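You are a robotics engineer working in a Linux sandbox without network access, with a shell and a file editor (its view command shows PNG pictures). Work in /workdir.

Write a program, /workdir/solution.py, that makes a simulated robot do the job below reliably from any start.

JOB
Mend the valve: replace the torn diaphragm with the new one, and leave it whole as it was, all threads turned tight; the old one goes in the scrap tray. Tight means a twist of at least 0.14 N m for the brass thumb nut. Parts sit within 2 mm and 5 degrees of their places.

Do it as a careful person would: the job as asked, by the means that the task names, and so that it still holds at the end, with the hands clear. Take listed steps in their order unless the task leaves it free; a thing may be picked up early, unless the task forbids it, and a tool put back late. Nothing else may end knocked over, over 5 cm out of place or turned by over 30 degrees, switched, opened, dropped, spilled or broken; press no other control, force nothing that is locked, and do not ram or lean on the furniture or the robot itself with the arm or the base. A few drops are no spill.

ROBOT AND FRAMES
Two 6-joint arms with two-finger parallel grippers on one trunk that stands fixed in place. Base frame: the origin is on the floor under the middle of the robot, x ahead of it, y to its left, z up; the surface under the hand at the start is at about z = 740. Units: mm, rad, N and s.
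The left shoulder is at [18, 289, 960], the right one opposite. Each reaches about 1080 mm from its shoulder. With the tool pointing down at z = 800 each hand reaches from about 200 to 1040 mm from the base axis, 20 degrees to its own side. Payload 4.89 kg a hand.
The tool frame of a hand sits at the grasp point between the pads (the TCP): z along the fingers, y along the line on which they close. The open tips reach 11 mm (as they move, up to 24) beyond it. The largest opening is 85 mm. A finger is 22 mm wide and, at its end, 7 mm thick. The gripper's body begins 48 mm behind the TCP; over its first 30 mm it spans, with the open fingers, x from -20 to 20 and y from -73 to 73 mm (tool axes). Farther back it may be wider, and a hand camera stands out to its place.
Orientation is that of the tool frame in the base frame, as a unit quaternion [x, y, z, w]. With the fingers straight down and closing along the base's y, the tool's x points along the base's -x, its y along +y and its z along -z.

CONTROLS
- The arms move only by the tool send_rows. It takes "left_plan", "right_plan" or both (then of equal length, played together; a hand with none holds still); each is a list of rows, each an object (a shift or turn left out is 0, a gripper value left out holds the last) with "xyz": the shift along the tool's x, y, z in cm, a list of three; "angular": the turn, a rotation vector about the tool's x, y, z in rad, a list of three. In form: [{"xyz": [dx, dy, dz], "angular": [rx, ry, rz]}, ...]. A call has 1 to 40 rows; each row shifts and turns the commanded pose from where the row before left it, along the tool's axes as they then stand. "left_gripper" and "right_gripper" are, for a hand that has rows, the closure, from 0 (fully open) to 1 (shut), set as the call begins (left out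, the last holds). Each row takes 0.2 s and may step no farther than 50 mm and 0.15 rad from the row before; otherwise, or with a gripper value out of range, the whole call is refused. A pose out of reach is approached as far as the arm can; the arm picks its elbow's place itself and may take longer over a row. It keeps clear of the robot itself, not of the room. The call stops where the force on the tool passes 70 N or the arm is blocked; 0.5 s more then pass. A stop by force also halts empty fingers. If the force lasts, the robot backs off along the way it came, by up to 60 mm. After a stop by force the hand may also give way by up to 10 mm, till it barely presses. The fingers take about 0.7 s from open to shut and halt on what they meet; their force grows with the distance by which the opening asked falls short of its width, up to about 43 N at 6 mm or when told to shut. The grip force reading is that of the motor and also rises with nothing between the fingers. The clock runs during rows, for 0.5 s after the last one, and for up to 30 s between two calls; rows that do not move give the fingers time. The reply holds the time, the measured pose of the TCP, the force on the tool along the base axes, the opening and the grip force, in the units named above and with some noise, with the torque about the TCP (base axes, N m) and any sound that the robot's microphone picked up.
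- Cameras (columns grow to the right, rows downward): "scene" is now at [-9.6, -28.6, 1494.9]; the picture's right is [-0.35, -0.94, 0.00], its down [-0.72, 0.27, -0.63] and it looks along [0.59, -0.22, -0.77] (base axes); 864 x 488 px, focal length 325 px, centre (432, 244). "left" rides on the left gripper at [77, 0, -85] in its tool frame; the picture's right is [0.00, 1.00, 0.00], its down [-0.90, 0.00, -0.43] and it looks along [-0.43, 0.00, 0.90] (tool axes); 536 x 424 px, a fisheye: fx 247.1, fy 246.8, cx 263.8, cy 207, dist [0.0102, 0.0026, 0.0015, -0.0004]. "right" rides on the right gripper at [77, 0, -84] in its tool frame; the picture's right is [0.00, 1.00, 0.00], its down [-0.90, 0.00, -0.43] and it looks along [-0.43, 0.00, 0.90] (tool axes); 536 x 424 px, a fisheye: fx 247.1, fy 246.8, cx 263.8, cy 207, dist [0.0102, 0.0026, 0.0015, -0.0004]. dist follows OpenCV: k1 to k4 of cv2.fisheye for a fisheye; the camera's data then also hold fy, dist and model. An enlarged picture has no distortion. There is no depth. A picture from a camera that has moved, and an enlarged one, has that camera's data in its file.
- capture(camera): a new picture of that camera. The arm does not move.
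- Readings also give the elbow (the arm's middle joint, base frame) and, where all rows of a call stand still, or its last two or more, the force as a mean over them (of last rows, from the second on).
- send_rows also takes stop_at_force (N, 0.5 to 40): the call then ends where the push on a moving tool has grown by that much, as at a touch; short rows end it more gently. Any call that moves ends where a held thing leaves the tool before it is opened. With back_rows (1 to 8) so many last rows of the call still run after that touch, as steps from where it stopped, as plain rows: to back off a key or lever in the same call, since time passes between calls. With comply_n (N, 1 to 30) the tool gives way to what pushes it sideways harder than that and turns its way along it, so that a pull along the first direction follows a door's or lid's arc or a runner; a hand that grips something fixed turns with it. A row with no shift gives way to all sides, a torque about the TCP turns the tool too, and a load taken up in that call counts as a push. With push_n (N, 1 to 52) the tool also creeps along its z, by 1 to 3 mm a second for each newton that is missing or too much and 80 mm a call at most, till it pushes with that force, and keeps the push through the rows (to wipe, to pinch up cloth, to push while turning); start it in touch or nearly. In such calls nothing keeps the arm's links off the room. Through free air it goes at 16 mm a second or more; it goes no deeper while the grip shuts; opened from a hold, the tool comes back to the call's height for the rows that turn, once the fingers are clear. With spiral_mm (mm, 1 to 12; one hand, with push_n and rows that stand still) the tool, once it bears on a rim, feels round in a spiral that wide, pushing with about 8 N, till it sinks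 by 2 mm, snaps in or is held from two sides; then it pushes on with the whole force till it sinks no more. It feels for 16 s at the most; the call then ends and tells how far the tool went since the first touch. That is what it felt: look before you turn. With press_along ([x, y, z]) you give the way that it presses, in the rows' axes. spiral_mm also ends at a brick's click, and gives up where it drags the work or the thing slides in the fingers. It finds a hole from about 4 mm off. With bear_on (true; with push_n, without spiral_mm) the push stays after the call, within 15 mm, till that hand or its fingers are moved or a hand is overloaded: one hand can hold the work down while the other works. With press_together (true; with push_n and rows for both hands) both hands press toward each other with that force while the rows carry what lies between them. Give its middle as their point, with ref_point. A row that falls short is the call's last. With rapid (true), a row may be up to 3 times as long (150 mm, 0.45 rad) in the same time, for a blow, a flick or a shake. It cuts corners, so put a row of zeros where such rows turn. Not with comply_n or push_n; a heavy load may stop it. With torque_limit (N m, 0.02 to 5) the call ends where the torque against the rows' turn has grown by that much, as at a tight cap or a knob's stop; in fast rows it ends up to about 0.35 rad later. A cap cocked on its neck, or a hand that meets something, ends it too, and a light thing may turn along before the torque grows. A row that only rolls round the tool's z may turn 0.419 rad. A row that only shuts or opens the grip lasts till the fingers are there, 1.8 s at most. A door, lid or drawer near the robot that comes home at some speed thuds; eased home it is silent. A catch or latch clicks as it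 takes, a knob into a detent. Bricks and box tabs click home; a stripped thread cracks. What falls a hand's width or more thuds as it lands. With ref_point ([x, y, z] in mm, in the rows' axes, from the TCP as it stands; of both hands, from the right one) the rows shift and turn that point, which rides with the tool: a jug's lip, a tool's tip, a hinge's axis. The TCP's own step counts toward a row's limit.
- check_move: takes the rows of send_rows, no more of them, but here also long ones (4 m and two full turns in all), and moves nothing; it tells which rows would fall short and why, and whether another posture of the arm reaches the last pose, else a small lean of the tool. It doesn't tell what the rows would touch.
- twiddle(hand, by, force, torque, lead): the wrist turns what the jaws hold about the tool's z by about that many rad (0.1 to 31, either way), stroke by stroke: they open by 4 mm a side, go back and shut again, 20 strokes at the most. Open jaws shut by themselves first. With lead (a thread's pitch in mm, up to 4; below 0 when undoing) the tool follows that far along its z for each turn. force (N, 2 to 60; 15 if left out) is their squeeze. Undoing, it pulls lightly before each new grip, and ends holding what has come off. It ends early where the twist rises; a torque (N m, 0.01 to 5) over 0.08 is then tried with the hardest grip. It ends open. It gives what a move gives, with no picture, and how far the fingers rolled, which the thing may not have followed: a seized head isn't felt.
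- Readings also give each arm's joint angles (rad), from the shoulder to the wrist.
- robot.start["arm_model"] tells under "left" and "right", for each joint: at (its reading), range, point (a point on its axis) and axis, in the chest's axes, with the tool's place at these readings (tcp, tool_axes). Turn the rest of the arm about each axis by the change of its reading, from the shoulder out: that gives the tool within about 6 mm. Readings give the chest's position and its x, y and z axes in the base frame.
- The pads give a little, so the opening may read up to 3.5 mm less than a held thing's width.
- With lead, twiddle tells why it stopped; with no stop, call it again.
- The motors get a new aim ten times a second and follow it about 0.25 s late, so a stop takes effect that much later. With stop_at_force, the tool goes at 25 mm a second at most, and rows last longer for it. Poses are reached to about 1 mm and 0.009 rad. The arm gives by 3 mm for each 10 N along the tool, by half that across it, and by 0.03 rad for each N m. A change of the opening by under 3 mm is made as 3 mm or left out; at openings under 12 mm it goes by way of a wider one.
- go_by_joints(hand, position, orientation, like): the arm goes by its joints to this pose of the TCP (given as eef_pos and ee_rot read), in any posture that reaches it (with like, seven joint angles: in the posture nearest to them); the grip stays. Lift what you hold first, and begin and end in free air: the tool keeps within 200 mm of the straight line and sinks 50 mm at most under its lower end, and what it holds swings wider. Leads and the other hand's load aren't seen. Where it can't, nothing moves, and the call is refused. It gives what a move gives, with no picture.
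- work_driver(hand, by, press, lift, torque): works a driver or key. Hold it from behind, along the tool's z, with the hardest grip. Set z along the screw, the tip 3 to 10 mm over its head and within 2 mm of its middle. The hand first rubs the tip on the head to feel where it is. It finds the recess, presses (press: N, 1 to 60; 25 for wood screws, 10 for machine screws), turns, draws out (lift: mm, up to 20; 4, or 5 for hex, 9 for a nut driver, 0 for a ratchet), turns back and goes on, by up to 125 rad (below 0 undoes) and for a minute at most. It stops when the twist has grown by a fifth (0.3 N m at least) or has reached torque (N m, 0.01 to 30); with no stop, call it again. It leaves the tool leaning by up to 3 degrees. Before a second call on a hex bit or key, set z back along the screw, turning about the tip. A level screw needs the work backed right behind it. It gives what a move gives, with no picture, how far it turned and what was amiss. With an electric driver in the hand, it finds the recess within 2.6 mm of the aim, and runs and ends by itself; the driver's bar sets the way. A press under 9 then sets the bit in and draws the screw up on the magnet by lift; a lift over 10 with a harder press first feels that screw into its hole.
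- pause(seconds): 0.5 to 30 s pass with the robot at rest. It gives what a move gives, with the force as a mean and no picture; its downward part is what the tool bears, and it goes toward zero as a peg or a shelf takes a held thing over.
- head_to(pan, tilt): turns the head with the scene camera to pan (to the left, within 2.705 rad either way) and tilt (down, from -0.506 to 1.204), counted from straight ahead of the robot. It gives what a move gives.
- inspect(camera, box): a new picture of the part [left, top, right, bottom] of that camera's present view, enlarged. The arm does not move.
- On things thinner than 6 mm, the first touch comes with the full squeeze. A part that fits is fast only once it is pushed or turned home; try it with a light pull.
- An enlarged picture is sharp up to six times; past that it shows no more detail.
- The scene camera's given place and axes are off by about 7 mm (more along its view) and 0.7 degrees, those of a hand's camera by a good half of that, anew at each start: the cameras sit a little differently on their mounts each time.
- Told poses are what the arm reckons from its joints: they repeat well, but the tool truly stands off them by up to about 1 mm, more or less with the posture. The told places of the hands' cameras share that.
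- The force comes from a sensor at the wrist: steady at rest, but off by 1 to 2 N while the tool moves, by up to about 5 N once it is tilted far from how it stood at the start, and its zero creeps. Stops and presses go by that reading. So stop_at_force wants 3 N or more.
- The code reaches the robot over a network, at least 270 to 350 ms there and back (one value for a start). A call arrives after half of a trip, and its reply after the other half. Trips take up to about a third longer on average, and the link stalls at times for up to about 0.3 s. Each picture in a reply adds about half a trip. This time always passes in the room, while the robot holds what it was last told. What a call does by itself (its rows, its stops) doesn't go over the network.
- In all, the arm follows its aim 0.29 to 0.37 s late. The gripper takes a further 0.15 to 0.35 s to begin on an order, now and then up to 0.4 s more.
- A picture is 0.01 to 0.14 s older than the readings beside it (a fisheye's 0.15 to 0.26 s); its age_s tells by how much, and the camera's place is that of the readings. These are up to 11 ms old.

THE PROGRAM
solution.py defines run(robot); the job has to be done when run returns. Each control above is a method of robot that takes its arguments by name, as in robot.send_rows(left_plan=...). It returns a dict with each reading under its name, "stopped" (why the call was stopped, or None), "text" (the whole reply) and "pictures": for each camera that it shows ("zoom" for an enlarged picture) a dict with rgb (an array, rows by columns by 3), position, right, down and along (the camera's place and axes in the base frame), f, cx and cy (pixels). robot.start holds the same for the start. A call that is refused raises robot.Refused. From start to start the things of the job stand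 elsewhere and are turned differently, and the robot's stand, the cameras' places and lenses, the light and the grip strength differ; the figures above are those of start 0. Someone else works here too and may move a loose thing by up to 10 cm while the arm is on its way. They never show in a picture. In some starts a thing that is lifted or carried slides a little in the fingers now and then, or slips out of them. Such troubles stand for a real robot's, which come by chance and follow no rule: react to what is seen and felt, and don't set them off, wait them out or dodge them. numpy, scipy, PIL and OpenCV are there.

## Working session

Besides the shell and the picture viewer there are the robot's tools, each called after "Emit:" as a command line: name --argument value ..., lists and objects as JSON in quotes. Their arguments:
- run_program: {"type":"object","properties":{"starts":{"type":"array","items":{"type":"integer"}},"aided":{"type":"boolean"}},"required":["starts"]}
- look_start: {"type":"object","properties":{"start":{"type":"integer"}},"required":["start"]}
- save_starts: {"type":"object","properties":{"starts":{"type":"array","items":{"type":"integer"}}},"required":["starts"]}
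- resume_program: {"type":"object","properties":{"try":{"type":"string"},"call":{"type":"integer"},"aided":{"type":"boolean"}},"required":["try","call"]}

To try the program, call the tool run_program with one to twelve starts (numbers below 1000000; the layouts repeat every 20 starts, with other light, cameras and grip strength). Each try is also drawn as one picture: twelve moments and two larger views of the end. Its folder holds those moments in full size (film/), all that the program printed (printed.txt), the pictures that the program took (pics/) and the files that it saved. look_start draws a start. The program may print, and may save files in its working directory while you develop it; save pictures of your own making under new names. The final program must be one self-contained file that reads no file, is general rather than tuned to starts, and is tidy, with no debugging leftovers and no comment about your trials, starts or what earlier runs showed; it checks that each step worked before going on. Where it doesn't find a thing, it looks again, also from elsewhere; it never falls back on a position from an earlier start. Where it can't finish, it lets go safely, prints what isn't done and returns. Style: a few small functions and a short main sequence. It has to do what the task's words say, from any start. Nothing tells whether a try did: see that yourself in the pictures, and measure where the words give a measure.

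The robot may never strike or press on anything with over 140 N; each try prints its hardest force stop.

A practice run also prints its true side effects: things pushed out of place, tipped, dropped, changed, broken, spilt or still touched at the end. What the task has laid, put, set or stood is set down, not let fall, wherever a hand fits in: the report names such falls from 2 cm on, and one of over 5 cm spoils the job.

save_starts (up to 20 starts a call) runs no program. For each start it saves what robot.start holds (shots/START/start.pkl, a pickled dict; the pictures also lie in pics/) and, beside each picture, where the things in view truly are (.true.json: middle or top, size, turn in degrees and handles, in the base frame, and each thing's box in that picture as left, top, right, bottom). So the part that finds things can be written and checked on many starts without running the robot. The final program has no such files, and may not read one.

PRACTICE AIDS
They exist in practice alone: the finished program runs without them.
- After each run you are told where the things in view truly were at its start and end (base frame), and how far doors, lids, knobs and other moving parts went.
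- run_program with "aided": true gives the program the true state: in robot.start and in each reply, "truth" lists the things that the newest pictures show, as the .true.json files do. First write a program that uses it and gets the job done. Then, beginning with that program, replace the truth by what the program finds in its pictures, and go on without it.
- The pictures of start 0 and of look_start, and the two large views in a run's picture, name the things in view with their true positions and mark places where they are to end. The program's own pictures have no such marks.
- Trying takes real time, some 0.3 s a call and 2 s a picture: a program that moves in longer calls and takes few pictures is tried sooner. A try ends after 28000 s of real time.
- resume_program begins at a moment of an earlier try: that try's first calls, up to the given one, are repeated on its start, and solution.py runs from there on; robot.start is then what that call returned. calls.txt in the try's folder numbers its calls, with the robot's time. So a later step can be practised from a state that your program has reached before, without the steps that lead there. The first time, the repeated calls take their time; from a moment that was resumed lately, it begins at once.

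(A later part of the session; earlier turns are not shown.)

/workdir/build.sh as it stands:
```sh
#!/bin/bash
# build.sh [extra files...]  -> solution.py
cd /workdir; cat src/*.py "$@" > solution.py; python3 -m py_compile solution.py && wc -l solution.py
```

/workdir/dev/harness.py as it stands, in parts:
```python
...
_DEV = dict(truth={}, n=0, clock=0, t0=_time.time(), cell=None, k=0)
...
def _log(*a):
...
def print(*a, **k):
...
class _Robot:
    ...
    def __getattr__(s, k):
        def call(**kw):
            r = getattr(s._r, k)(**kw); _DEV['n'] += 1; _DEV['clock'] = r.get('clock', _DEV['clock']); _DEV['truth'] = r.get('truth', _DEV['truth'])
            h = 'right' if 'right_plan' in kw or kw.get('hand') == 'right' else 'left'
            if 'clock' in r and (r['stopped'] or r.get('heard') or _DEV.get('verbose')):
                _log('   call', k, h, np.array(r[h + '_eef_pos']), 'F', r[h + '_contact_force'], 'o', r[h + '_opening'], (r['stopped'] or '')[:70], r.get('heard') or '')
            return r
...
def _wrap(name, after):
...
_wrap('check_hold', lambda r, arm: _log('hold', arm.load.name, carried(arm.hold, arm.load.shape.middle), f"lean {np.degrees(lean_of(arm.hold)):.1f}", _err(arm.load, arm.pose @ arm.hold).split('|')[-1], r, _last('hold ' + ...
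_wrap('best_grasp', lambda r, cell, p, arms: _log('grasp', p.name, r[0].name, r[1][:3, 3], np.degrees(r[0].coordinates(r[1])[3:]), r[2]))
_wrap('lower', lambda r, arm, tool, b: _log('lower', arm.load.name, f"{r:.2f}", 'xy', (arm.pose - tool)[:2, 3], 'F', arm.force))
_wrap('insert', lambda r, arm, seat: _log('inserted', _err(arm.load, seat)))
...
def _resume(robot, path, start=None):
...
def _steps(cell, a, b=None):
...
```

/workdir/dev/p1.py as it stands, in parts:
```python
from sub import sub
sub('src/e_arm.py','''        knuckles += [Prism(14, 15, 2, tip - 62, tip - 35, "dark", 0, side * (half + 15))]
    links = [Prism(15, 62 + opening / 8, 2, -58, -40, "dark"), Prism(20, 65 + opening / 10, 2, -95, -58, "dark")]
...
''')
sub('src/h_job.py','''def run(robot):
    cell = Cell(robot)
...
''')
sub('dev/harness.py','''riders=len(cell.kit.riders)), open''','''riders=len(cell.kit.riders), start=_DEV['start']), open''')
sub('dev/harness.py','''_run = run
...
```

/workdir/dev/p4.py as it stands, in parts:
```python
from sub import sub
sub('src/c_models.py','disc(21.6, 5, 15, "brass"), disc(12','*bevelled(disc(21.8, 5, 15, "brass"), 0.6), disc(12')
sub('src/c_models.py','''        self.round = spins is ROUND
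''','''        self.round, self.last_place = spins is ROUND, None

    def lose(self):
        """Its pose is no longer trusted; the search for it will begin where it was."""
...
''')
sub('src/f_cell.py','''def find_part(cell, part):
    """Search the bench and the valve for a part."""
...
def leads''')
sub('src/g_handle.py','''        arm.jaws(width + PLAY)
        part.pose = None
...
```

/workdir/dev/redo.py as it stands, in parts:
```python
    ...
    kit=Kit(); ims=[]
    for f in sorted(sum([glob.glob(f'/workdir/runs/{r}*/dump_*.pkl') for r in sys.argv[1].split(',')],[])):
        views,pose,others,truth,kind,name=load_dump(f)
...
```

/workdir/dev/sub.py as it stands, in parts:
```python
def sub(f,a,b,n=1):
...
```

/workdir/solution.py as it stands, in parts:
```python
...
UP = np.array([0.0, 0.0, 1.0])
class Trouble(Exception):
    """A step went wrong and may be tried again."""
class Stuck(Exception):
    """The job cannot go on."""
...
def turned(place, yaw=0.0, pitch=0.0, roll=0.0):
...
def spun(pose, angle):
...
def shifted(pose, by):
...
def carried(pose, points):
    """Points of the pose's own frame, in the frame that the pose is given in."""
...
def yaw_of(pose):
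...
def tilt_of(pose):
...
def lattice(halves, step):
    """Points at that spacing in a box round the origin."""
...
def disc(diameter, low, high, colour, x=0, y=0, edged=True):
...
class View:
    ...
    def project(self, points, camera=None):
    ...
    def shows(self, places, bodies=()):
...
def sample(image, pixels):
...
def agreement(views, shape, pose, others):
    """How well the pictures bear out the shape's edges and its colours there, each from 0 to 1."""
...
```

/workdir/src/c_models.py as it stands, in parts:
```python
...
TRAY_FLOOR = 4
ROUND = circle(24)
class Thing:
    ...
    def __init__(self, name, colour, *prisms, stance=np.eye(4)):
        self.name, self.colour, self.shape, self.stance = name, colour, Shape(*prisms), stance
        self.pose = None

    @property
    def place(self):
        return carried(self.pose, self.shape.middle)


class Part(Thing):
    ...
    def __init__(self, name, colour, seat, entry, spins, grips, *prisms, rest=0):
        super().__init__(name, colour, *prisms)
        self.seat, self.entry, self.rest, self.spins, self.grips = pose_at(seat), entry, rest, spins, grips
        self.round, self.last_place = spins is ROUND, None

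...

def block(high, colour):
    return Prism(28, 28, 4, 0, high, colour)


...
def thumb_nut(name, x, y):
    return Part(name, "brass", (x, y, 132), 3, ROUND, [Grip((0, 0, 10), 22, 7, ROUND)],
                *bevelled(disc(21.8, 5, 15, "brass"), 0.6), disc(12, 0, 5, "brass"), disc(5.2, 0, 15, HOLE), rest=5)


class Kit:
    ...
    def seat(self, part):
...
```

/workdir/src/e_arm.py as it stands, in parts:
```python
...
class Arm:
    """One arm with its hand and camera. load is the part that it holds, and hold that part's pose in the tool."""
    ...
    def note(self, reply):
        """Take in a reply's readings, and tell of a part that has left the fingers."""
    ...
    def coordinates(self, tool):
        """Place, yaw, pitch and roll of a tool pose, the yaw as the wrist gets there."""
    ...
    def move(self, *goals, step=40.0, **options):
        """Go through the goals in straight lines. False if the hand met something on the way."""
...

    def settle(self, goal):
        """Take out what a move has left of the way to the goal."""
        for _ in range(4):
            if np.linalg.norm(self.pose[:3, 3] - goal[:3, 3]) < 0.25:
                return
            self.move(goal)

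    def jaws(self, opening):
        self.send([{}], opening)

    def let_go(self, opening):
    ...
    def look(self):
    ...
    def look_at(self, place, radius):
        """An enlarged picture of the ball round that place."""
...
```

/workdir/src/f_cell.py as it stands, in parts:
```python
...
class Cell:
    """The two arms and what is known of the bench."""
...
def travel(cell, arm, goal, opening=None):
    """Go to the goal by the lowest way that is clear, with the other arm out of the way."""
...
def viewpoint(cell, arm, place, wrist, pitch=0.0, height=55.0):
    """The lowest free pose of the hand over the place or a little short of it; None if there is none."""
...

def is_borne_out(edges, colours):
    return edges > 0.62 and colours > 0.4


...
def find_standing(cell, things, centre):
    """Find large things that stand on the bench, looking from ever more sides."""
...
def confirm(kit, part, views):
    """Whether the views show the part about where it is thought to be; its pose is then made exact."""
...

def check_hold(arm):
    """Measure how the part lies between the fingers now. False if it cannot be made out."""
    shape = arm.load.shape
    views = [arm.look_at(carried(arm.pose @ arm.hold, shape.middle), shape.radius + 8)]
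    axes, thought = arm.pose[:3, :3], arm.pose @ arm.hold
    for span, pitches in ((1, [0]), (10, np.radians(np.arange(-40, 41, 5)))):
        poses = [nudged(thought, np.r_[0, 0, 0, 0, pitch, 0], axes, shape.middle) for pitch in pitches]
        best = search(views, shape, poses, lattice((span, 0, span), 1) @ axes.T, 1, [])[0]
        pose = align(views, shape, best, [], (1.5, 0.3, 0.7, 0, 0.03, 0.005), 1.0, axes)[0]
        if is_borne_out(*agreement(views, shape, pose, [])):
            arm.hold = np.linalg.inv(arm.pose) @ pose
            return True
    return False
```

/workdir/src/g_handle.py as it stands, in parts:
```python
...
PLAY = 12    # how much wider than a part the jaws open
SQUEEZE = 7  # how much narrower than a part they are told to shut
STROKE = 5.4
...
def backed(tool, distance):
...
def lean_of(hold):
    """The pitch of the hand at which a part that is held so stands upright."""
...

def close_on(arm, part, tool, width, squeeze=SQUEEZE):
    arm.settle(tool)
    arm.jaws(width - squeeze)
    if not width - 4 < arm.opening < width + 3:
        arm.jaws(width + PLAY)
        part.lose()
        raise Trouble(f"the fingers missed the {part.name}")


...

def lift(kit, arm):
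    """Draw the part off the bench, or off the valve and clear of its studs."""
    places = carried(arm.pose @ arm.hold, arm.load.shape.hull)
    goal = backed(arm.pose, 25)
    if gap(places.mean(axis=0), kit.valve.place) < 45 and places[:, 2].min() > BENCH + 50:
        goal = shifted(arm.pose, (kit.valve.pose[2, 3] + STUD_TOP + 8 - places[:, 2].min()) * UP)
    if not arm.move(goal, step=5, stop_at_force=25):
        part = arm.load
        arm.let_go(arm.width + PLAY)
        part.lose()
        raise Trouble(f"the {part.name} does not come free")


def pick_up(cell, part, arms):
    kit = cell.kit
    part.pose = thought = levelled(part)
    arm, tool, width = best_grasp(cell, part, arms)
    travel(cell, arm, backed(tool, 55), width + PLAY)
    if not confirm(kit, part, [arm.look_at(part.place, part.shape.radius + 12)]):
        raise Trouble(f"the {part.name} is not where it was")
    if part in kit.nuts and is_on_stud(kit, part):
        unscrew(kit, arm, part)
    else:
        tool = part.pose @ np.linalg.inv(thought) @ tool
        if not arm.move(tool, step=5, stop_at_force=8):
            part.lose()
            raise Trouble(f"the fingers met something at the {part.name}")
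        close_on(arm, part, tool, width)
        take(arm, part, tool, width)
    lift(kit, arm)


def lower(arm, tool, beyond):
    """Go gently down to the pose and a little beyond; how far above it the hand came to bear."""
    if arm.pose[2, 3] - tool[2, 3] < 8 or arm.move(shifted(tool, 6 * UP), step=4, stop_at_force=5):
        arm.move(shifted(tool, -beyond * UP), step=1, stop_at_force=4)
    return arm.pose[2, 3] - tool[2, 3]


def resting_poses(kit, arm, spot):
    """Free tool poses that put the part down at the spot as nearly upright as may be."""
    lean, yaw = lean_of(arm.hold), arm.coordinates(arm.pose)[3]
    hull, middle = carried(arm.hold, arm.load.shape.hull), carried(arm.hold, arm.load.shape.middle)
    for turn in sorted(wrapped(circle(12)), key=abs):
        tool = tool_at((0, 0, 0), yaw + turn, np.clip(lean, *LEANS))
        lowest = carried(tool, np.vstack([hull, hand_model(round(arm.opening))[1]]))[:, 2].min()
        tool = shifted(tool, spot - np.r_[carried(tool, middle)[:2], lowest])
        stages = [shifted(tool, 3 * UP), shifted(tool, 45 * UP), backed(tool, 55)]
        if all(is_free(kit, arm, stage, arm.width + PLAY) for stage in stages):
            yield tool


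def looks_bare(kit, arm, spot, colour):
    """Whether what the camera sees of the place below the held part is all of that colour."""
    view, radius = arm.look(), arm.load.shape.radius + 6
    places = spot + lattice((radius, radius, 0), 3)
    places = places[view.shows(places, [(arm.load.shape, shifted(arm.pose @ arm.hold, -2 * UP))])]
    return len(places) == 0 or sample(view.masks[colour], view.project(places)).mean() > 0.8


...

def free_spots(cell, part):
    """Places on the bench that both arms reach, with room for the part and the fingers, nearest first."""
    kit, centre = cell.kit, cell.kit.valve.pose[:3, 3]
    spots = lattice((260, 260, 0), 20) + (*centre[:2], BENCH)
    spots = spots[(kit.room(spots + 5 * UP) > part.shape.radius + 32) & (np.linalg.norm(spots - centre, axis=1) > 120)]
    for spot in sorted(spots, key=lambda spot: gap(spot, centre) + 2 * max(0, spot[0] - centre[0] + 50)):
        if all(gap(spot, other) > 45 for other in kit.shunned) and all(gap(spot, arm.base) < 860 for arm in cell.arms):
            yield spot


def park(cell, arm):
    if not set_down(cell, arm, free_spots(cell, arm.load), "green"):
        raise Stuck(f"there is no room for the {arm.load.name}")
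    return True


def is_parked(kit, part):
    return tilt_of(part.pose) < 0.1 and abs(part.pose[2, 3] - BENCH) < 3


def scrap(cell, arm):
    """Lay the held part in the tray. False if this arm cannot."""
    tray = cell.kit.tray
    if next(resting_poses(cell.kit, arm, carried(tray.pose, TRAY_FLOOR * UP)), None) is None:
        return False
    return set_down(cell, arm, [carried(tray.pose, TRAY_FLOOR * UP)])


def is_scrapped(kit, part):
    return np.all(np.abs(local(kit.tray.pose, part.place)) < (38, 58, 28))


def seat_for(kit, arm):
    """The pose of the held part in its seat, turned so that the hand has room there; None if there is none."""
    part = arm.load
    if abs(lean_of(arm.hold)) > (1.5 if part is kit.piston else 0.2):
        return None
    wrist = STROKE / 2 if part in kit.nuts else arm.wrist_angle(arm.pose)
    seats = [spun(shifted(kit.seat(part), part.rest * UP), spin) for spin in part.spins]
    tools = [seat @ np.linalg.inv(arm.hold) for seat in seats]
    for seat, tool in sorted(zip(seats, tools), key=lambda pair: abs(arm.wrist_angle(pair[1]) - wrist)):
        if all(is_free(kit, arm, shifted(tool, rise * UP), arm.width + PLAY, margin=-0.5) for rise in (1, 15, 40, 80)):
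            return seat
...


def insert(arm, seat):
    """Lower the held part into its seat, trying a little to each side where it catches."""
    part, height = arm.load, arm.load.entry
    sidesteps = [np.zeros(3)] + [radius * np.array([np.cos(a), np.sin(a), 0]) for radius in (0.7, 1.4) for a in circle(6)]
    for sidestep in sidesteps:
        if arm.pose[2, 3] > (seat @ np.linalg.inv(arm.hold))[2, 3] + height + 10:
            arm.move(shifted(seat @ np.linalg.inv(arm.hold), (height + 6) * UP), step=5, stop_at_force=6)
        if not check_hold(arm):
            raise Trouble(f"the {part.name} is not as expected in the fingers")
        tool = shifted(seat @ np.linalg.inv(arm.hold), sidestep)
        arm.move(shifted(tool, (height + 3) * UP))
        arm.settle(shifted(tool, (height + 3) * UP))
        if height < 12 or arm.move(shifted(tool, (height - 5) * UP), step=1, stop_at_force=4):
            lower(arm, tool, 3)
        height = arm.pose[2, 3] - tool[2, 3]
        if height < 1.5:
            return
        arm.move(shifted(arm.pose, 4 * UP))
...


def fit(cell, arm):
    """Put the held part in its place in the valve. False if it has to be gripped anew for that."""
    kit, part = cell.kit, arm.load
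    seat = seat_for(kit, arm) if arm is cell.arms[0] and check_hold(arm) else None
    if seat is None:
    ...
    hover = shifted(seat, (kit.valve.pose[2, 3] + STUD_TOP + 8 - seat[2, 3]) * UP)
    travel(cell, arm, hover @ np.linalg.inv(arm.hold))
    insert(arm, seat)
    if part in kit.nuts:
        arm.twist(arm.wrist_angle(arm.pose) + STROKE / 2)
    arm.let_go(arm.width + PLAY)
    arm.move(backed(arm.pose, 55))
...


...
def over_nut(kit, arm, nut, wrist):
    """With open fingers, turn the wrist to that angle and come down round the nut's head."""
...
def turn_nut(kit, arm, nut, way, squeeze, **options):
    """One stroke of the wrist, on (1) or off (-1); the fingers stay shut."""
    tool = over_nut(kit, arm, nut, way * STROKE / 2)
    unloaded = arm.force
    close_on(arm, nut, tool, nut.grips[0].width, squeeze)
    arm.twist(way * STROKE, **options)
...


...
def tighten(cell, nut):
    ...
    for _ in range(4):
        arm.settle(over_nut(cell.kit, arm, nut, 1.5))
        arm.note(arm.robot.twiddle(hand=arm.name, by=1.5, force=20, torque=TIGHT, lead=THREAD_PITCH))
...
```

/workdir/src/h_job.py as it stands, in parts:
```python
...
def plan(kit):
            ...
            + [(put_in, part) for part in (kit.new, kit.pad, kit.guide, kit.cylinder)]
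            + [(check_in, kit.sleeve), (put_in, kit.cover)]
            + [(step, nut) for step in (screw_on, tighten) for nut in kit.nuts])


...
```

```bash
cd /workdir/dev && cat > p5.py <<'E'
from sub import sub
import re
def cut(f,a,b,new):
    f='/workdir/'+f; s=open(f).read(); i=s.index(a); j=s.index(b,i); open(f,'w').write(s[:i]+new+s[j:])
cut('src/e_arm.py','    def settle(','    def jaws','')
sub('src/c_models.py','''        self.pose = None

    @property
    def place(self):
        return carried(self.pose, self.shape.middle)
''','''        self.pose, self.last_place, self.round = None, None, False

    @property
    def place(self):
        return carried(self.pose, self.shape.middle)

    def lose(self):
        """Its pose is no longer trusted; the search for it will begin where it was."""
        self.last_place, self.pose = self.place, None
''')
cut('src/c_models.py','        self.round, self.last_place = spins is ROUND','def block','        self.round = spins is ROUND\n\n\n')
sub('src/c_models.py','disc(21.8, 5, 15, "brass"), 0.6)','disc(21.6, 5, 15, "brass"), 0.65)')
sub('src/f_cell.py','''def is_borne_out(edges, colours):
    return edges > 0.62''','''def is_borne_out(edges, colours=1.0):
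    return edges > 0.62''')
sub('src/f_cell.py','if is_borne_out(*agreement(views, shape, pose, [])):','if is_borne_out(agreement(views, shape, pose, [])[0]):')
sub('src/f_cell.py','''def check_hold(''','''def is_there(kit, arm, thing):
    return confirm(kit, thing, [arm.look_at(thing.place, thing.shape.radius + 12)])


def check_hold(''')
cut('src/g_handle.py','def close_on(','def lift(','''def close_on(arm, part, width, squeeze=SQUEEZE):
    arm.jaws(width - squeeze)
    if not width - 4 < arm.opening < width + 3:
        arm.jaws(width + PLAY)
        part.lose()
        raise Trouble(f"the fingers missed the {part.name}")


def take(arm, part, tool, width):
    """Count the part as held by the tool at that pose; the jaws have centred it."""
    hold = np.linalg.inv(tool) @ part.pose
    arm.hold = shifted(hold, (0, -carried(hold, part.shape.middle)[1], 0))
    arm.load, arm.width, part.pose, part.last_place = part, width, None, None


''')
sub('src/g_handle.py','if not confirm(kit, part, [arm.look_at(part.place, part.shape.radius + 12)]):','if not is_there(kit, arm, part):')
sub('src/g_handle.py','''        close_on(arm, part, tool, width)
        take(arm, part, tool, width)''','''        close_on(arm, part, width)
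        take(arm, part, arm.pose, width)''')
cut('src/g_handle.py','def lower(','def resting_poses','''def lower(arm, tool, beyond, force):
    """Go gently down to the pose and a little beyond; how far above it the hand came to bear."""
    if arm.pose[2, 3] - tool[2, 3] < 8 or arm.move(shifted(tool, 6 * UP), step=3, stop_at_force=force + 1):
        arm.move(shifted(tool, -beyond * UP), step=1, stop_at_force=force)
    return arm.pose[2, 3] - tool[2, 3]


''')
cut('src/g_handle.py','def looks_bare(','def free_spots','''def looks_bare(arm, spot):
    """Whether the camera sees only the bench round the spot below the held part."""
    view, radius = arm.look(), arm.load.shape.radius + 6
    places = spot + lattice((radius, radius, 0), 3)
    places = places[view.shows(places, [(arm.load.shape, shifted(arm.pose @ arm.hold, -2 * UP))])]
    return len(places) == 0 or sample(view.masks["green"], view.project(places)).mean() > 0.8


def hover_over(cell, arm, spot):
    """Carry the held part to just above the spot. False if the arm cannot put it down there."""
    tool = next(resting_poses(cell.kit, arm, spot), None)
    if tool is not None:
        travel(cell, arm, shifted(tool, 45 * UP))
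    return tool is not None


def set_down(kit, arm, spot):
    """Lower the held part on to the spot, let go, and see how it stands."""
    part = arm.load
    check_hold(arm)
    tool = next(resting_poses(kit, arm, spot), None)
    if tool is None or abs(lower(arm, tool, 10, 4)) > 8:
        kit.shunned.append(spot)
        raise Trouble(f"the {part.name} does not come to rest where it should")
    arm.move(shifted(arm.pose, (arm.force[2] > 3) * UP))
    arm.let_go(arm.width + PLAY)
    arm.move(backed(arm.pose, 55))
    if tilt_of(part.pose) > 0.25:
        part.lose()
    else:
        part.pose = turned((*part.place[:2], spot[2]), yaw_of(part.pose))
        is_there(kit, arm, part)


''')
cut('src/g_handle.py','def park(','def is_parked','''def park(cell, arm):
    """Set the held part down on the bench."""
    for spot in free_spots(cell, arm.load):
        if hover_over(cell, arm, spot):
            if looks_bare(arm, spot):
                set_down(cell.kit, arm, spot)
                return True
            cell.kit.shunned.append(spot)
    raise Stuck(f"there is no room for the {arm.load.name}")


''')
cut('src/g_handle.py','def scrap(','def is_scrapped','''def scrap(cell, arm):
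    """Lay the held part in the tray. False if this arm cannot."""
    kit, tray = cell.kit, cell.kit.tray
    for _ in range(3):
        if not hover_over(cell, arm, carried(tray.pose, TRAY_FLOOR * UP)):
            return False
        if is_there(kit, arm, tray):
            set_down(kit, arm, carried(tray.pose, TRAY_FLOOR * UP))
            return True
        find_standing(cell, [tray], kit.valve.place)
        if tray.pose is None:
            break
    raise Stuck("the scrap tray is nowhere to be seen")


''')
cut('src/g_handle.py','def insert(','def fit(','''def insert(arm, seat):
    """Lower the held part into its seat, trying a little to each side where it catches."""
    part, height = arm.load, arm.load.entry
    sidesteps = [np.zeros(3)] + [radius * np.array([np.cos(a), np.sin(a), 0]) for radius in (0.8, 1.6) for a in 2.4 * np.arange(5)]
    for sidestep in sidesteps:
        tool = shifted(seat @ np.linalg.inv(arm.hold), sidestep)
        arm.move(shifted(tool, (height + 3) * UP), step=4, stop_at_force=12)
        if height < 5 or arm.move(shifted(tool, (height - 5) * UP), step=1, stop_at_force=8):
            lower(arm, tool, 5, 6 if part.round else 12)
        height = arm.pose[2, 3] - tool[2, 3]
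        if height < 1.8:
            return
        arm.move(shifted(arm.pose, 3 * UP))
    raise Trouble(f"the {part.name} does not go into its seat")


''')
sub('src/g_handle.py','''    travel(cell, arm, hover @ np.linalg.inv(arm.hold))
    insert(arm, seat)
''','''    travel(cell, arm, hover @ np.linalg.inv(arm.hold))
    if not check_hold(arm) or seat_for(kit, arm) is None:
        return False
    insert(arm, seat)
''')
sub('src/g_handle.py','seat = seat_for(kit, arm) if arm is cell.arms[0] and check_hold(arm) else None','seat = seat_for(kit, arm) if arm is cell.arms[0] else None')
sub('src/g_handle.py','''    seats = [spun(shifted(kit.seat(part), part.rest * UP), spin) for spin in part.spins]
''','''    offset = (kit.new.pose - kit.seat(kit.new))[:3, 3] * (1, 1, 0) if part is kit.pad else part.rest * UP
    seats = [spun(shifted(kit.seat(part), offset), spin) for spin in part.spins]
''')
sub('src/g_handle.py','''    if not arm.move(tool, step=5, stop_at_force=8):
        raise Trouble(f"the fingers met something at the {nut.name}")
    return tool
''','''    if not arm.move(tool, step=5, stop_at_force=8):
        raise Trouble(f"the fingers met something at the {nut.name}")
''')
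sub('src/g_handle.py','    tool = over_nut(kit, arm, nut, way * STROKE / 2)','    over_nut(kit, arm, nut, way * STROKE / 2)')
sub('src/g_handle.py','close_on(arm, nut, tool, nut.grips[0].width, squeeze)','close_on(arm, nut, nut.grips[0].width, squeeze)')
sub('src/g_handle.py','arm.settle(over_nut(cell.kit, arm, nut, 1.5))','over_nut(cell.kit, arm, nut, 1.5)')
sub('src/h_job.py','[(check_in, kit.sleeve), (put_in','[(check_in, kit.piston), (check_in, kit.sleeve), (put_in')
sub('dev/harness.py',"lambda r, arm, tool, b: _log('lower'","lambda r, arm, tool, b, f: _log('lower'")
sub('dev/harness.py',"if 'clock' in r and (r['stopped'] or","if 'clock' in r and (r['stopped'] and 'changed by as' not in r['stopped'] or")
sub('dev/harness.py','''_wrap('best_grasp',''','''_wrap('take', lambda r, arm, part, tool, w: _log('take', part.name, carried(arm.hold, part.shape.middle), f"lean {np.degrees(lean_of(arm.hold)):.1f} o {arm.opening}"))
_wrap('best_grasp',''')
E
python3 p5.py; cat >> sub.py <<'E'
def cut(f,a,b,new):
    f='/workdir/'+f; s=open(f).read(); i=s.index(a); j=s.index(b,i); open(f,'w').write(s[:i]+new+s[j:])
E
cd .. && ./build.sh dev/harness.py dev/s_dump.py; python3 -m pyflakes solution.py 2>/dev/null | head; nproc; free -g | head -2; df -h /workdir | tail -1; du -sh runs
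```

```text
1481 solution.py
2
               total        used        free      shared  buff/cache   available
Mem:               3           0           3           0           0           3
/dev/vda        252G  2.1G   80G   3% /
637M	runs
```

Emit:
run_program --starts '[0,1,2,3,5,6,7,8]' --aided true

```text
start 0: the program ran to its end; ended at 1377 s after 494 calls; force stops 0; side effects: none; picture: runs/023_start0/film.png
truly, at the start (base frame, mm): new diaphragm middle [648.0, 33.0, 747.0], turned 39.0 degrees; guide plate middle [570.0, -50.0, 816.0], turned -90.0 degrees; air cylinder middle [570.0, -56.0, 837.0], turned -90.0 degrees; valve cover middle [570.0, -50.0, 862.0], turned -90.0 degrees; brass thumb nut middle [551.0, -31.0, 879.0], turned -90.0 degrees; brass thumb nut middle [589.0, -69.0, 879.0], turned -90.0 degrees; scrap top [620.0, -350.0, 744.0], turned -90.0 degrees; scrap tray middle [620.0, -350.0, 757.0], turned -90.0 degrees; leaflet middle [826.0, -26.0, 873.0], turned -98.0 degrees
truly, at the end (base frame, mm): brass thrust pad middle [570.0, -50.0, 817.0], turned -75.0 degrees; guide plate middle [569.0, -50.0, 816.0], turned -90.0 degrees; air cylinder middle [410.0, 24.0, 755.0], turned -90.0 degrees; valve piston middle [410.0, 30.0, 761.0], turned -91.0 degrees; stroke sleeve middle [410.0, 30.0, 768.0], turned -91.0 degrees; valve cover middle [509.0, 90.0, 750.0], turned -90.0 degrees; brass thumb nut middle [449.0, -50.0, 747.0], turned -78.0 degrees; brass thumb nut middle [490.0, -150.0, 747.0], turned -80.0 degrees; torn diaphragm middle [620.0, -350.0, 751.0], turned -90.0 degrees; scrap top [620.0, -350.0, 744.0], turned -90.0 degrees
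Trying again: the air cylinder is not where it was.
Trying again: the air cylinder is not where it was.
Trying again: the air cylinder is not where it was.
Trying again: the air cylinder is not where it was.
Trying again: the air cylinder is not where it was.
Trying again: the air cylinder is not where it was.
Trying again: the air cylinder is not where it was.
Trying again: the air cylinder is not where it was.
Trying again: the air cylinder is not where it was.
Trying again: the air cylinder is not where it was.
Trying again: the air cylinder is not where it was.
Trying again: the air cylinder is not where it was.
Trying again: the air cylinder is not where it was.
Stopped: the air cylinder does not get to its place.
Not done: put in the air cylinder.
Not done: check in the piston.
Not done: check in the stroke sleeve.
Not done: put in the cover.
Not done: screw on the front thumb nut.
Not done: screw on the back thumb nut.
Not done: tighten the front thumb nut.
Not done: tighten the back thumb nut.

start 1: the program ran to its end; ended at 1010 s after 401 calls; force stops 0; side effects: none; picture: runs/023_start1/film.png
truly, at the start (base frame, mm): new diaphragm middle [673.0, 139.0, 747.0], turned 79.0 degrees; guide plate middle [770.0, 50.0, 816.0], turned -90.0 degrees; air cylinder middle [770.0, 44.0, 837.0], turned -90.0 degrees; valve cover middle [770.0, 50.0, 862.0], turned -90.0 degrees; brass thumb nut middle [751.0, 69.0, 879.0], turned -90.0 degrees; brass thumb nut middle [789.0, 31.0, 879.0], turned -90.0 degrees; scrap top [820.0, -250.0, 744.0], turned -90.0 degrees
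truly, at the end (base frame, mm): new diaphragm middle [673.0, 139.0, 747.0], turned 79.0 degrees; brass thrust pad middle [610.0, 170.0, 747.0], turned -90.0 degrees; guide plate middle [710.0, -130.0, 746.0], turned -90.0 degrees; air cylinder middle [571.0, 85.0, 755.0], turned -90.0 degrees; valve piston middle [570.0, 90.0, 761.0], turned -91.0 degrees; stroke sleeve middle [570.0, 90.0, 768.0], turned -90.0 degrees; valve cover middle [610.0, -30.0, 750.0], turned -90.0 degrees; brass thumb nut middle [649.0, 49.0, 747.0], turned -143.0 degrees; brass thumb nut middle [691.0, -51.0, 747.0], turned -131.0 degrees; torn diaphragm middle [629.0, -136.0, 747.0], turned -99.0 degrees; scrap top [820.0, -250.0, 744.0], turned -90.0 degrees
Trying again: the torn diaphragm slipped out of the fingers.
Stopped: the scrap tray is nowhere to be seen.
Not done: throw away the torn diaphragm.
Not done: put in the new diaphragm.
Not done: put in the thrust pad.
Not done: put in the guide plate.
Not done: put in the air cylinder.
Not done: check in the piston.
Not done: check in the stroke sleeve.
Not done: put in the cover.
Not done: screw on the front thumb nut.
Not done: screw on the back thumb nut.
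Not done: tighten the front thumb nut.
Not done: tighten the back thumb nut.

start 2: the program ran to its end; ended at 643 s after 279 calls; force stops 0; side effects: none; picture: runs/023_start2/film.png
truly, at the start (base frame, mm): new diaphragm middle [530.0, 147.0, 747.0], turned 53.0 degrees; guide plate middle [620.0, -50.0, 816.0], turned -90.0 degrees; air cylinder middle [620.0, -56.0, 837.0], turned -90.0 degrees; valve cover middle [620.0, -50.0, 862.0], turned -90.0 degrees; brass thumb nut middle [601.0, -31.0, 879.0], turned -90.0 degrees; brass thumb nut middle [639.0, -69.0, 879.0], turned -90.0 degrees; scrap top [670.0, -350.0, 744.0], turned -90.0 degrees; scrap tray middle [670.0, -350.0, 757.0], turned -90.0 degrees
truly, at the end (base frame, mm): new diaphragm middle [530.0, 147.0, 747.0], turned 53.0 degrees; brass thrust pad middle [579.0, 70.0, 747.0], turned -90.0 degrees; guide plate middle [560.0, -229.0, 746.0], turned -90.0 degrees; air cylinder middle [440.0, -116.0, 755.0], turned -90.0 degrees; valve piston middle [439.0, -110.0, 761.0], turned -90.0 degrees; stroke sleeve middle [439.0, -110.0, 768.0], turned -90.0 degrees; valve cover middle [500.0, 50.0, 750.0], turned -90.0 degrees; brass thumb nut middle [500.0, -51.0, 747.0], turned -166.0 degrees; brass thumb nut middle [541.0, -149.0, 747.0], turned -122.0 degrees; torn diaphragm middle [479.0, -188.0, 747.0], turned -75.0 degrees; scrap tray middle [670.0, -350.0, 757.0], turned -90.0 degrees
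Trying again: the right arm fell short.
Trying again: the left arm fell short.

start 3: the program ran to its end; ended at 1325 s after 547 calls; force stops 0; side effects: none; picture: runs/023_start3/film.png
truly, at the start (base frame, mm): new diaphragm middle [639.0, 114.0, 747.0], turned -178.0 degrees; guide plate middle [670.0, 0.0, 816.0], turned -90.0 degrees; air cylinder middle [670.0, -6.0, 837.0], turned -90.0 degrees; valve cover middle [670.0, 0.0, 862.0], turned -90.0 degrees; brass thumb nut middle [651.0, 19.0, 879.0], turned -90.0 degrees; brass thumb nut middle [689.0, -19.0, 879.0], turned -90.0 degrees; scrap top [720.0, -300.0, 744.0], turned -90.0 degrees
truly, at the end (base frame, mm): guide plate middle [670.0, 1.0, 816.0], turned -90.0 degrees; air cylinder middle [670.0, -6.0, 837.0], turned -90.0 degrees; valve cover middle [670.0, 0.0, 862.0], turned -90.0 degrees; brass thumb nut middle [651.0, 19.0, 879.0], turned 32.0 degrees; brass thumb nut middle [689.0, -19.0, 879.0], turned 28.0 degrees; torn diaphragm middle [720.0, -300.0, 751.0], turned -91.0 degrees; scrap top [720.0, -300.0, 744.0], turned -90.0 degrees
Trying again: the fingers missed the new diaphragm.
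The valve is mended.

start 5: the program ran to its end; ended at 41 s after 9 calls; force stops 0; side effects: none; picture: runs/023_start5/film.png
truly, at the start (base frame, mm): new diaphragm middle [672.0, 147.0, 747.0], turned -167.0 degrees; guide plate middle [670.0, 0.0, 816.0], turned -90.0 degrees; air cylinder middle [670.0, -6.0, 837.0], turned -90.0 degrees; valve cover middle [670.0, 0.0, 862.0], turned -90.0 degrees; brass thumb nut middle [651.0, 19.0, 879.0], turned -90.0 degrees; brass thumb nut middle [689.0, -19.0, 879.0], turned -90.0 degrees; scrap top [720.0, -300.0, 744.0], turned -90.0 degrees
truly, at the end (base frame, mm): new diaphragm middle [672.0, 147.0, 747.0], turned -167.0 degrees; guide plate middle [670.0, 0.0, 816.0], turned -90.0 degrees; air cylinder middle [670.0, -6.0, 837.0], turned -90.0 degrees; valve cover middle [670.0, 0.0, 862.0], turned -90.0 degrees; brass thumb nut middle [651.0, 19.0, 879.0], turned -90.0 degrees; brass thumb nut middle [689.0, -19.0, 879.0], turned -90.0 degrees; scrap top [720.0, -300.0, 744.0], turned -90.0 degrees
Stopped: the right arm fell short.
Not done: take off the front thumb nut.
Not done: take off the back thumb nut.
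Not done: take off the cover.
Not done: take off the air cylinder.
Not done: take off the guide plate.
Not done: take off the thrust pad.
Not done: throw away the torn diaphragm.
Not done: put in the new diaphragm.
Not done: put in the thrust pad.
Not done: put in the guide plate.
Not done: put in the air cylinder.
Not done: check in the piston.
Not done: check in the stroke sleeve.
Not done: put in the cover.
Not done: screw on the front thumb nut.
Not done: screw on the back thumb nut.
Not done: tighten the front thumb nut.
Not done: tighten the back thumb nut.

start 6: the program ran to its end; ended at 43 s after 9 calls; force stops 0; side effects: none; picture: runs/023_start6/film.png
truly, at the start (base frame, mm): new diaphragm middle [561.0, 128.0, 747.0], turned -44.0 degrees; guide plate middle [670.0, 100.0, 816.0], turned -90.0 degrees; air cylinder middle [670.0, 94.0, 837.0], turned -90.0 degrees; valve cover middle [670.0, 100.0, 862.0], turned -90.0 degrees; brass thumb nut middle [651.0, 119.0, 879.0], turned -90.0 degrees; brass thumb nut middle [689.0, 81.0, 879.0], turned -90.0 degrees; scrap top [720.0, -200.0, 744.0], turned -90.0 degrees; scrap tray middle [720.0, -200.0, 757.0], turned -90.0 degrees
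truly, at the end (base frame, mm): new diaphragm middle [561.0, 128.0, 747.0], turned -44.0 degrees; guide plate middle [670.0, 100.0, 816.0], turned -90.0 degrees; air cylinder middle [670.0, 94.0, 837.0], turned -90.0 degrees; valve cover middle [670.0, 100.0, 862.0], turned -90.0 degrees; brass thumb nut middle [651.0, 119.0, 879.0], turned -90.0 degrees; brass thumb nut middle [689.0, 81.0, 879.0], turned -90.0 degrees; scrap top [720.0, -200.0, 744.0], turned -90.0 degrees
Stopped: the right arm fell short.
Not done: take off the front thumb nut.
Not done: take off the back thumb nut.
Not done: take off the cover.
Not done: take off the air cylinder.
Not done: take off the guide plate.
Not done: take off the thrust pad.
Not done: throw away the torn diaphragm.
Not done: put in the new diaphragm.
Not done: put in the thrust pad.
Not done: put in the guide plate.
Not done: put in the air cylinder.
Not done: check in the piston.
Not done: check in the stroke sleeve.
Not done: put in the cover.
Not done: screw on the front thumb nut.
Not done: screw on the back thumb nut.
Not done: tighten the front thumb nut.
Not done: tighten the back thumb nut.

start 7: the program ran to its end; ended at 1173 s after 516 calls; force stops 0; side effects: none; picture: runs/023_start7/film.png
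truly, at the start (base frame, mm): new diaphragm middle [694.0, 118.0, 747.0], turned 27.0 degrees; guide plate middle [720.0, -50.0, 816.0], turned -90.0 degrees; air cylinder middle [720.0, -56.0, 837.0], turned -90.0 degrees; valve cover middle [720.0, -50.0, 862.0], turned -90.0 degrees; brass thumb nut middle [701.0, -31.0, 879.0], turned -90.0 degrees; brass thumb nut middle [739.0, -69.0, 879.0], turned -90.0 degrees; scrap top [770.0, -350.0, 744.0], turned -90.0 degrees; scrap tray middle [770.0, -350.0, 757.0], turned -90.0 degrees
truly, at the end (base frame, mm): guide plate middle [720.0, -50.0, 816.0], turned -90.0 degrees; air cylinder middle [720.0, -55.0, 837.0], turned -90.0 degrees; valve cover middle [720.0, -50.0, 862.0], turned -90.0 degrees; brass thumb nut middle [701.0, -31.0, 879.0], turned 49.0 degrees; brass thumb nut middle [739.0, -69.0, 879.0], turned 7.0 degrees; torn diaphragm middle [770.0, -351.0, 751.0], turned -90.0 degrees; scrap top [770.0, -350.0, 744.0], turned -90.0 degrees
The valve is mended.

start 8: the program ran to its end; ended at 10 s after 3 calls; force stops 0; side effects: none; picture: runs/023_start8/film.png
truly, at the start (base frame, mm): new diaphragm middle [697.0, 62.0, 747.0], turned 66.0 degrees; guide plate middle [770.0, 150.0, 816.0], turned -90.0 degrees; air cylinder middle [770.0, 144.0, 837.0], turned -90.0 degrees; valve cover middle [770.0, 150.0, 862.0], turned -90.0 degrees; brass thumb nut middle [751.0, 169.0, 879.0], turned -90.0 degrees; brass thumb nut middle [789.0, 131.0, 879.0], turned -90.0 degrees; scrap top [820.0, -150.0, 744.0], turned -90.0 degrees
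truly, at the end (base frame, mm): new diaphragm middle [697.0, 62.0, 747.0], turned 66.0 degrees; guide plate middle [770.0, 150.0, 816.0], turned -90.0 degrees; air cylinder middle [770.0, 144.0, 837.0], turned -90.0 degrees; valve cover middle [770.0, 150.0, 862.0], turned -90.0 degrees; brass thumb nut middle [751.0, 169.0, 879.0], turned -90.0 degrees; brass thumb nut middle [789.0, 131.0, 879.0], turned -90.0 degrees; scrap top [820.0, -150.0, 744.0], turned -90.0 degrees
Stopped: the right arm met something.
Not done: take off the front thumb nut.
Not done: take off the back thumb nut.
Not done: take off the cover.
Not done: take off the air cylinder.
Not done: take off the guide plate.
Not done: take off the thrust pad.
Not done: throw away the torn diaphragm.
Not done: put in the new diaphragm.
Not done: put in the thrust pad.
Not done: put in the guide plate.
Not done: put in the air cylinder.
Not done: check in the piston.
Not done: check in the stroke sleeve.
Not done: put in the cover.
Not done: screw on the front thumb nut.
Not done: screw on the back thumb nut.
Not done: tighten the front thumb nut.
Not done: tighten the back thumb nut.
```

```bash
cd /workdir; for s in 5 6 8; do echo "--- $s"; grep -v "Not done" runs/023_start$s/log.txt | cut -c1-260; cat runs/023_start$s/calls.txt | tr '\n' ';'; echo; done; echo --- 2; tail -22 runs/023_start2/log.txt | cut -c1-260; python3 - <<'E'
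import pickle
for s in (5,6,8,4):
    st=pickle.load(open(f'/workdir/shots/{s}/start.pkl','rb')); print(s,{k:st[k] for k in ('left_eef_pos','right_eef_pos','left_joint angles','right_joint angles','chest position')})
E
```

```text
--- 5
[   5     9s    27r] standing valve [758.62 175.02 750.  ] None agree [0.3  0.31] ov2
[   5     9s    49r] standing valve [687.13  37.18 750.  ] at [669.62   0.16 813.5 ] tilt 0.0 yaw -0.2 | err [ -0.38   0.16 -48.5 ] tilt 0 yaw -90.0 agree [0.75 0.72] ov4
[   7    35s    64r] calibrate raised the right arm fell short
[   7    35s    64r] PRINT Stopped: the right arm fell short.
[   9    41s    68r] end
1 3.2 s send_rows;2 5.7 s send_rows;3 6.0 s capture;4 9.4 s send_rows;5 9.8 s capture;6 29.9 s send_rows;7 35.0 s send_rows;8 36.4 s send_rows;9 41.1 s send_rows;
--- 6
[   5    10s    27r] standing valve [763.3  269.89 750.  ] None agree [0.18 0.27] ov2
[   5    10s    52r] standing valve [663.53 103.6  750.  ] at [672.95  99.16 813.5 ] tilt 0.0 yaw -3.3 | err [  2.95  -0.84 -48.5 ] tilt 0 yaw -90.0 agree [0.6  0.67] ov4
[   7    36s    68r] calibrate raised the right arm fell short
[   7    36s    68r] PRINT Stopped: the right arm fell short.
[   9    42s    72r] end
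1 3.5 s send_rows;2 6.2 s send_rows;3 6.5 s capture;4 9.9 s send_rows;5 10.2 s capture;6 30.3 s send_rows;7 35.7 s send_rows;8 37.1 s send_rows;9 42.5 s send_rows;
--- 8
[   1     4s     3r]    call send_rows right [ 426.3 -608.2 1133.6] F [-0.3, 0.3, 0.0] o 85.2 stopped in row 14 (right hand): the arm was blocked (forearm on someth 
[   1     4s     3r] PRINT Stopped: the right arm met something.
[   3    10s     7r]    call send_rows right [ 425.2 -599.8 1132.6] F [-0.1, 0.1, -0.2] o 85.2 stopped in row 2 (right hand): the arm was blocked (forearm on somethi 
[   3    10s     7r] end
1 3.7 s send_rows;2 7.4 s send_rows;3 9.7 s send_rows;
--- 2
    ~~~~~~~~~~~~~~~~~~~~~~~~~~~~~~~~~~~~^^^^^^^^^^^^^^^
  File "solution.py", line 1381, in run
    step(cell, part)
    ~~~~^^^^^^^^^^^^
  File "solution.py", line 1432, in g
    try: r = f(*a, **k)
             ~^^^^^^^^^
  File "solution.py", line 1338, in throw_away
    bring(cell, part, scrap, is_scrapped, arms)
    ~~~~~^^^^^^^^^^^^^^^^^^^^^^^^^^^^^^^^^^^^^^
  File "solution.py", line 1218, in bring
    elif has_arrived(cell.kit, part):
         ~~~~~~~~~~~^^^^^^^^^^^^^^^^
  File "solution.py", line 1129, in is_scrapped
    return np.all(np.abs(local(kit.tray.pose, part.place)) < (38, 58, 28))
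                         ~~~~~^^^^^^^^^^^^^^^^^^^^^^^^^^^
  File "solution.py", line 60, in local
    return (np.asarray(points, float) - pose[:3, 3]) @ pose[:3, :3]
                                        ~~~~^^^^^^^
TypeError: 'NoneType' object is not subscriptable

[ 279   642s   750r] end
5 {'left_eef_pos': [506.4, 240.1, 1103.7], 'right_eef_pos': [506.2, -241.1, 1171.1], 'left_joint angles': [0.099, -0.066, 0.0, 1.735, 1.669, 1.571, 0.099], 'right_joint angles': [0.098, -0.07, 0.0, 1.566, 1.496, 1.567, 0.099], 'chest position': [0.1, 0.3, 960.0]}
6 {'left_eef_pos': [593.6, 281.2, 1140.5], 'right_eef_pos': [530.6, -180.6, 1109.1], 'left_joint angles': [0.009, 0.099, 0.0, 1.471, 1.571, 1.569, 0.009], 'right_joint angles': [0.215, 0.047, 0.0, 1.609, 1.656, 1.569, 0.215], 'chest position': [-0.0, -0.2, 959.9]}
8 {'left_eef_pos': [515.2, 365.3, 1148.6], 'right_eef_pos': [536.1, -163.5, 1170.8], 'left_joint angles': [-0.178, -0.126, 0.0, 1.674, 1.548, 1.571, -0.176], 'right_joint angles': [0.244, 0.077, 0.0, 1.421, 1.499, 1.571, 0.243], 'chest position': [0.2, -0.0, 960.1]}
4 {'left_eef_pos': [636.3, 208.1, 1094.2], 'right_eef_pos': [591.3, -398.0, 1087.9], 'left_joint angles': [0.133, 0.258, 0.0, 1.4, 1.658, 1.571, 0.133], 'right_joint angles': [-0.213, 0.063, 0.0, 1.648, 1.71, 1.573, -0.213], 'chest position': [0.1, -0.1, 960.1]}
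```

```bash
cd /workdir && python3 dev/sheet.py a.png 3 0.7 $(ls runs/023_start8/film/* | sed -n '4p;12p') $(ls runs/023_start5/film/* | sed -n '9p;10p;11p') $(ls runs/023_start6/film/* | sed -n '10p'); ls runs/023_start8/film; python3 - <<'E'
import pickle,numpy as np
st=pickle.load(open(f'/workdir/shots/8/start.pkl','rb')); 
for k,v in st['arm_model']['right'].items(): print(k,v)
E
```

```text
00_0s.png
01_0s.png
02_0s.png
03_7s.png
04_7s.png
05_7s.png
06_7s.png
07_7s.png
08_7s.png
09_10s.png
10_10s.png
11_10s.png
at [0.244, 0.07645, 0.0, 1.42052, 1.49924, 1.5708, 0.24312]
range [[-2.96706, 2.96706], [-1.65806, 1.95477], [0.0, 0.0], [0.03491, 2.86234], [-1.15192, 4.76475], [-2.96706, 2.96706], [-3.05433, 3.05433]]
point [[60.0, -420.0, 0.0], [26.6, -286.1, 0.0], [26.6, -286.1, 0.0], [89.8, -405.4, 423.8], [469.1, -310.9, 452.7], [438.4, -187.7, 452.7], [535.7, -163.5, 352.9]]
axis [[0.0, 0.0, 1.0], [-0.2417, 0.9704, 0.0], [0.0, 0.0, 0.0], [-0.2417, 0.9704, 0.0], [0.2417, -0.9704, 0.0], [-0.9704, -0.2417, -0.0023], [0.0023, 0.0005, -1.0]]
slides [False, False, False, False, False, False, False]
tcp [536.0, -163.4, 210.9]
tool_axes [[-1.0, -0.001, -0.0023], [-0.001, 1.0, 0.0005], [0.0023, 0.0005, -1.0]]
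```

View /workdir/pics/a.png

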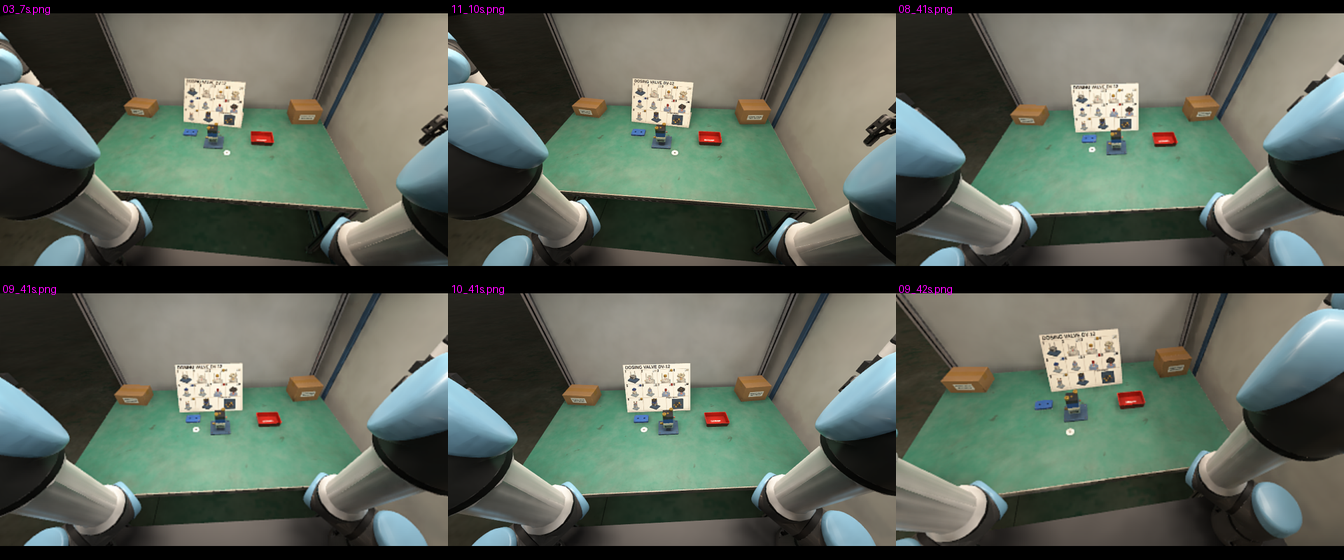

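```bash
cd /workdir/dev && cat > s_r.py <<'E'
_DEV['verbose']=True
def _scenario(robot):
    cell=Cell(robot)
    _send=Arm.send
    def send(self,rows,opening=None,**o):
        if opening is not None: o[f"{self.name}_gripper"]=0.0
        c=self.robot.check_move(**{f"{self.name}_plan":rows}); _log(c['text'][:400])
        r=self.robot.send_rows(**{f"{self.name}_plan":rows},**o); self.note(r); _log(len(rows),r['text'][:200], r[f'{self.name}_joint angles'])
    Arm.send=send
    R=cell.arms[1]
    for a in cell.arms: a.move(a.home)
    for p,h in (((670,-25,880),0),((670,25,880),0.35)):
        t=viewpoint(cell,R,np.array(p,float),0,h); _log(t[:3,3],R.coordinates(t))
        try: travel(cell,R,t,85)
        except Trouble as e: _log(e)
        R.send([{}])
E
cd .. && ./build.sh dev/harness.py dev/s_r.py
```

```text
1496 solution.py
```

Emit:
run_program --starts '[5]' --aided true

```text
start 5: the program ran to its end; ended at 18 s after 12 calls; force stops 0; side effects: none; picture: runs/024_start5/film.png
truly, at the start (base frame, mm): new diaphragm middle [672.0, 147.0, 747.0], turned -167.0 degrees; guide plate middle [670.0, 0.0, 816.0], turned -90.0 degrees; air cylinder middle [670.0, -6.0, 837.0], turned -90.0 degrees; valve cover middle [670.0, 0.0, 862.0], turned -90.0 degrees; brass thumb nut middle [651.0, 19.0, 879.0], turned -90.0 degrees; brass thumb nut middle [689.0, -19.0, 879.0], turned -90.0 degrees; scrap top [720.0, -300.0, 744.0], turned -90.0 degrees
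truly, at the end (base frame, mm): new diaphragm middle [672.0, 147.0, 747.0], turned -167.0 degrees; guide plate middle [670.0, 0.0, 816.0], turned -90.0 degrees; air cylinder middle [670.0, -6.0, 837.0], turned -90.0 degrees; valve cover middle [670.0, 0.0, 862.0], turned -90.0 degrees; brass thumb nut middle [651.0, 19.0, 879.0], turned -90.0 degrees; brass thumb nut middle [689.0, -19.0, 879.0], turned -90.0 degrees; scrap top [720.0, -300.0, 744.0], turned -90.0 degrees; leaflet middle [926.0, 58.0, 873.0], turned -90.0 degrees; scrap tray middle [720.0, -300.0, 757.0], turned -90.0 degrees
```

```bash
cd /workdir && cut -c1-400 runs/024_start5/log.txt | grep -v "^left_\|^right_" | head -60
```

```text
[   1     0s     0r] every row is in reach
[   2     3s     2r]    call send_rows left [ 418.6  640.4 1129.9] F [-0.4, -0.5, 0.3] o 85.2  
[   2     3s     2r] 11 clock: 3.3
le [-0.876, -0.218, 0.0, 1.796, 1.576, 1.567, -0.878]
[   3     3s     2r] every row is in reach
[   4     7s     4r]    call send_rows right [ 420.  -640.6 1130.9] F [0.4, 0.2, 0.5] o 85.2  
[   4     7s     4r] 11 clock: 6.8
left [-0.876, -0.216, 0.0, 1.792, 1.574, 1.566, -0.876]
[   4     7s     4r] [670. -25. 935.] [670.   -25.   935.     0.39   0.     0.  ]
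[   5     7s     5r] every row is in reach
[   6    12s     8r]    call send_rows right [666.9 -24.5 928.7] F [0.1, -0.2, 0.2] o 85.2  
[   6    12s     8r] 20 clock: 12.3
[   6    12s     8r] the right arm fell short
[   7    12s     8r] every row is in reach
[   8    14s     8r]    call send_rows right [667.1 -24.7 928.8] F [0.0, 0.3, -0.1] o 85.2  
[   8    14s     8r] 1 clock: 13.8
[   8    14s     8r] [686.96  33.25 931.67] [686.96  33.25 931.67   0.45   0.35   0.  ]
[   9    14s     9r] every row is in reach
[  10    16s    10r]    call send_rows right [687.   33.1 932.4] F [0.1, -1.0, 0.9] o 85.2  
[  10    16s    10r] 5 clock: 16.0
[  11    16s    10r] every row is in reach
[  12    18s    10r]    call send_rows right [687.   33.  932.7] F [0.2, -1.5, 0.6] o 85.2  
[  12    18s    10r] 1 clock: 17.5
[  12    18s    10r] end
```

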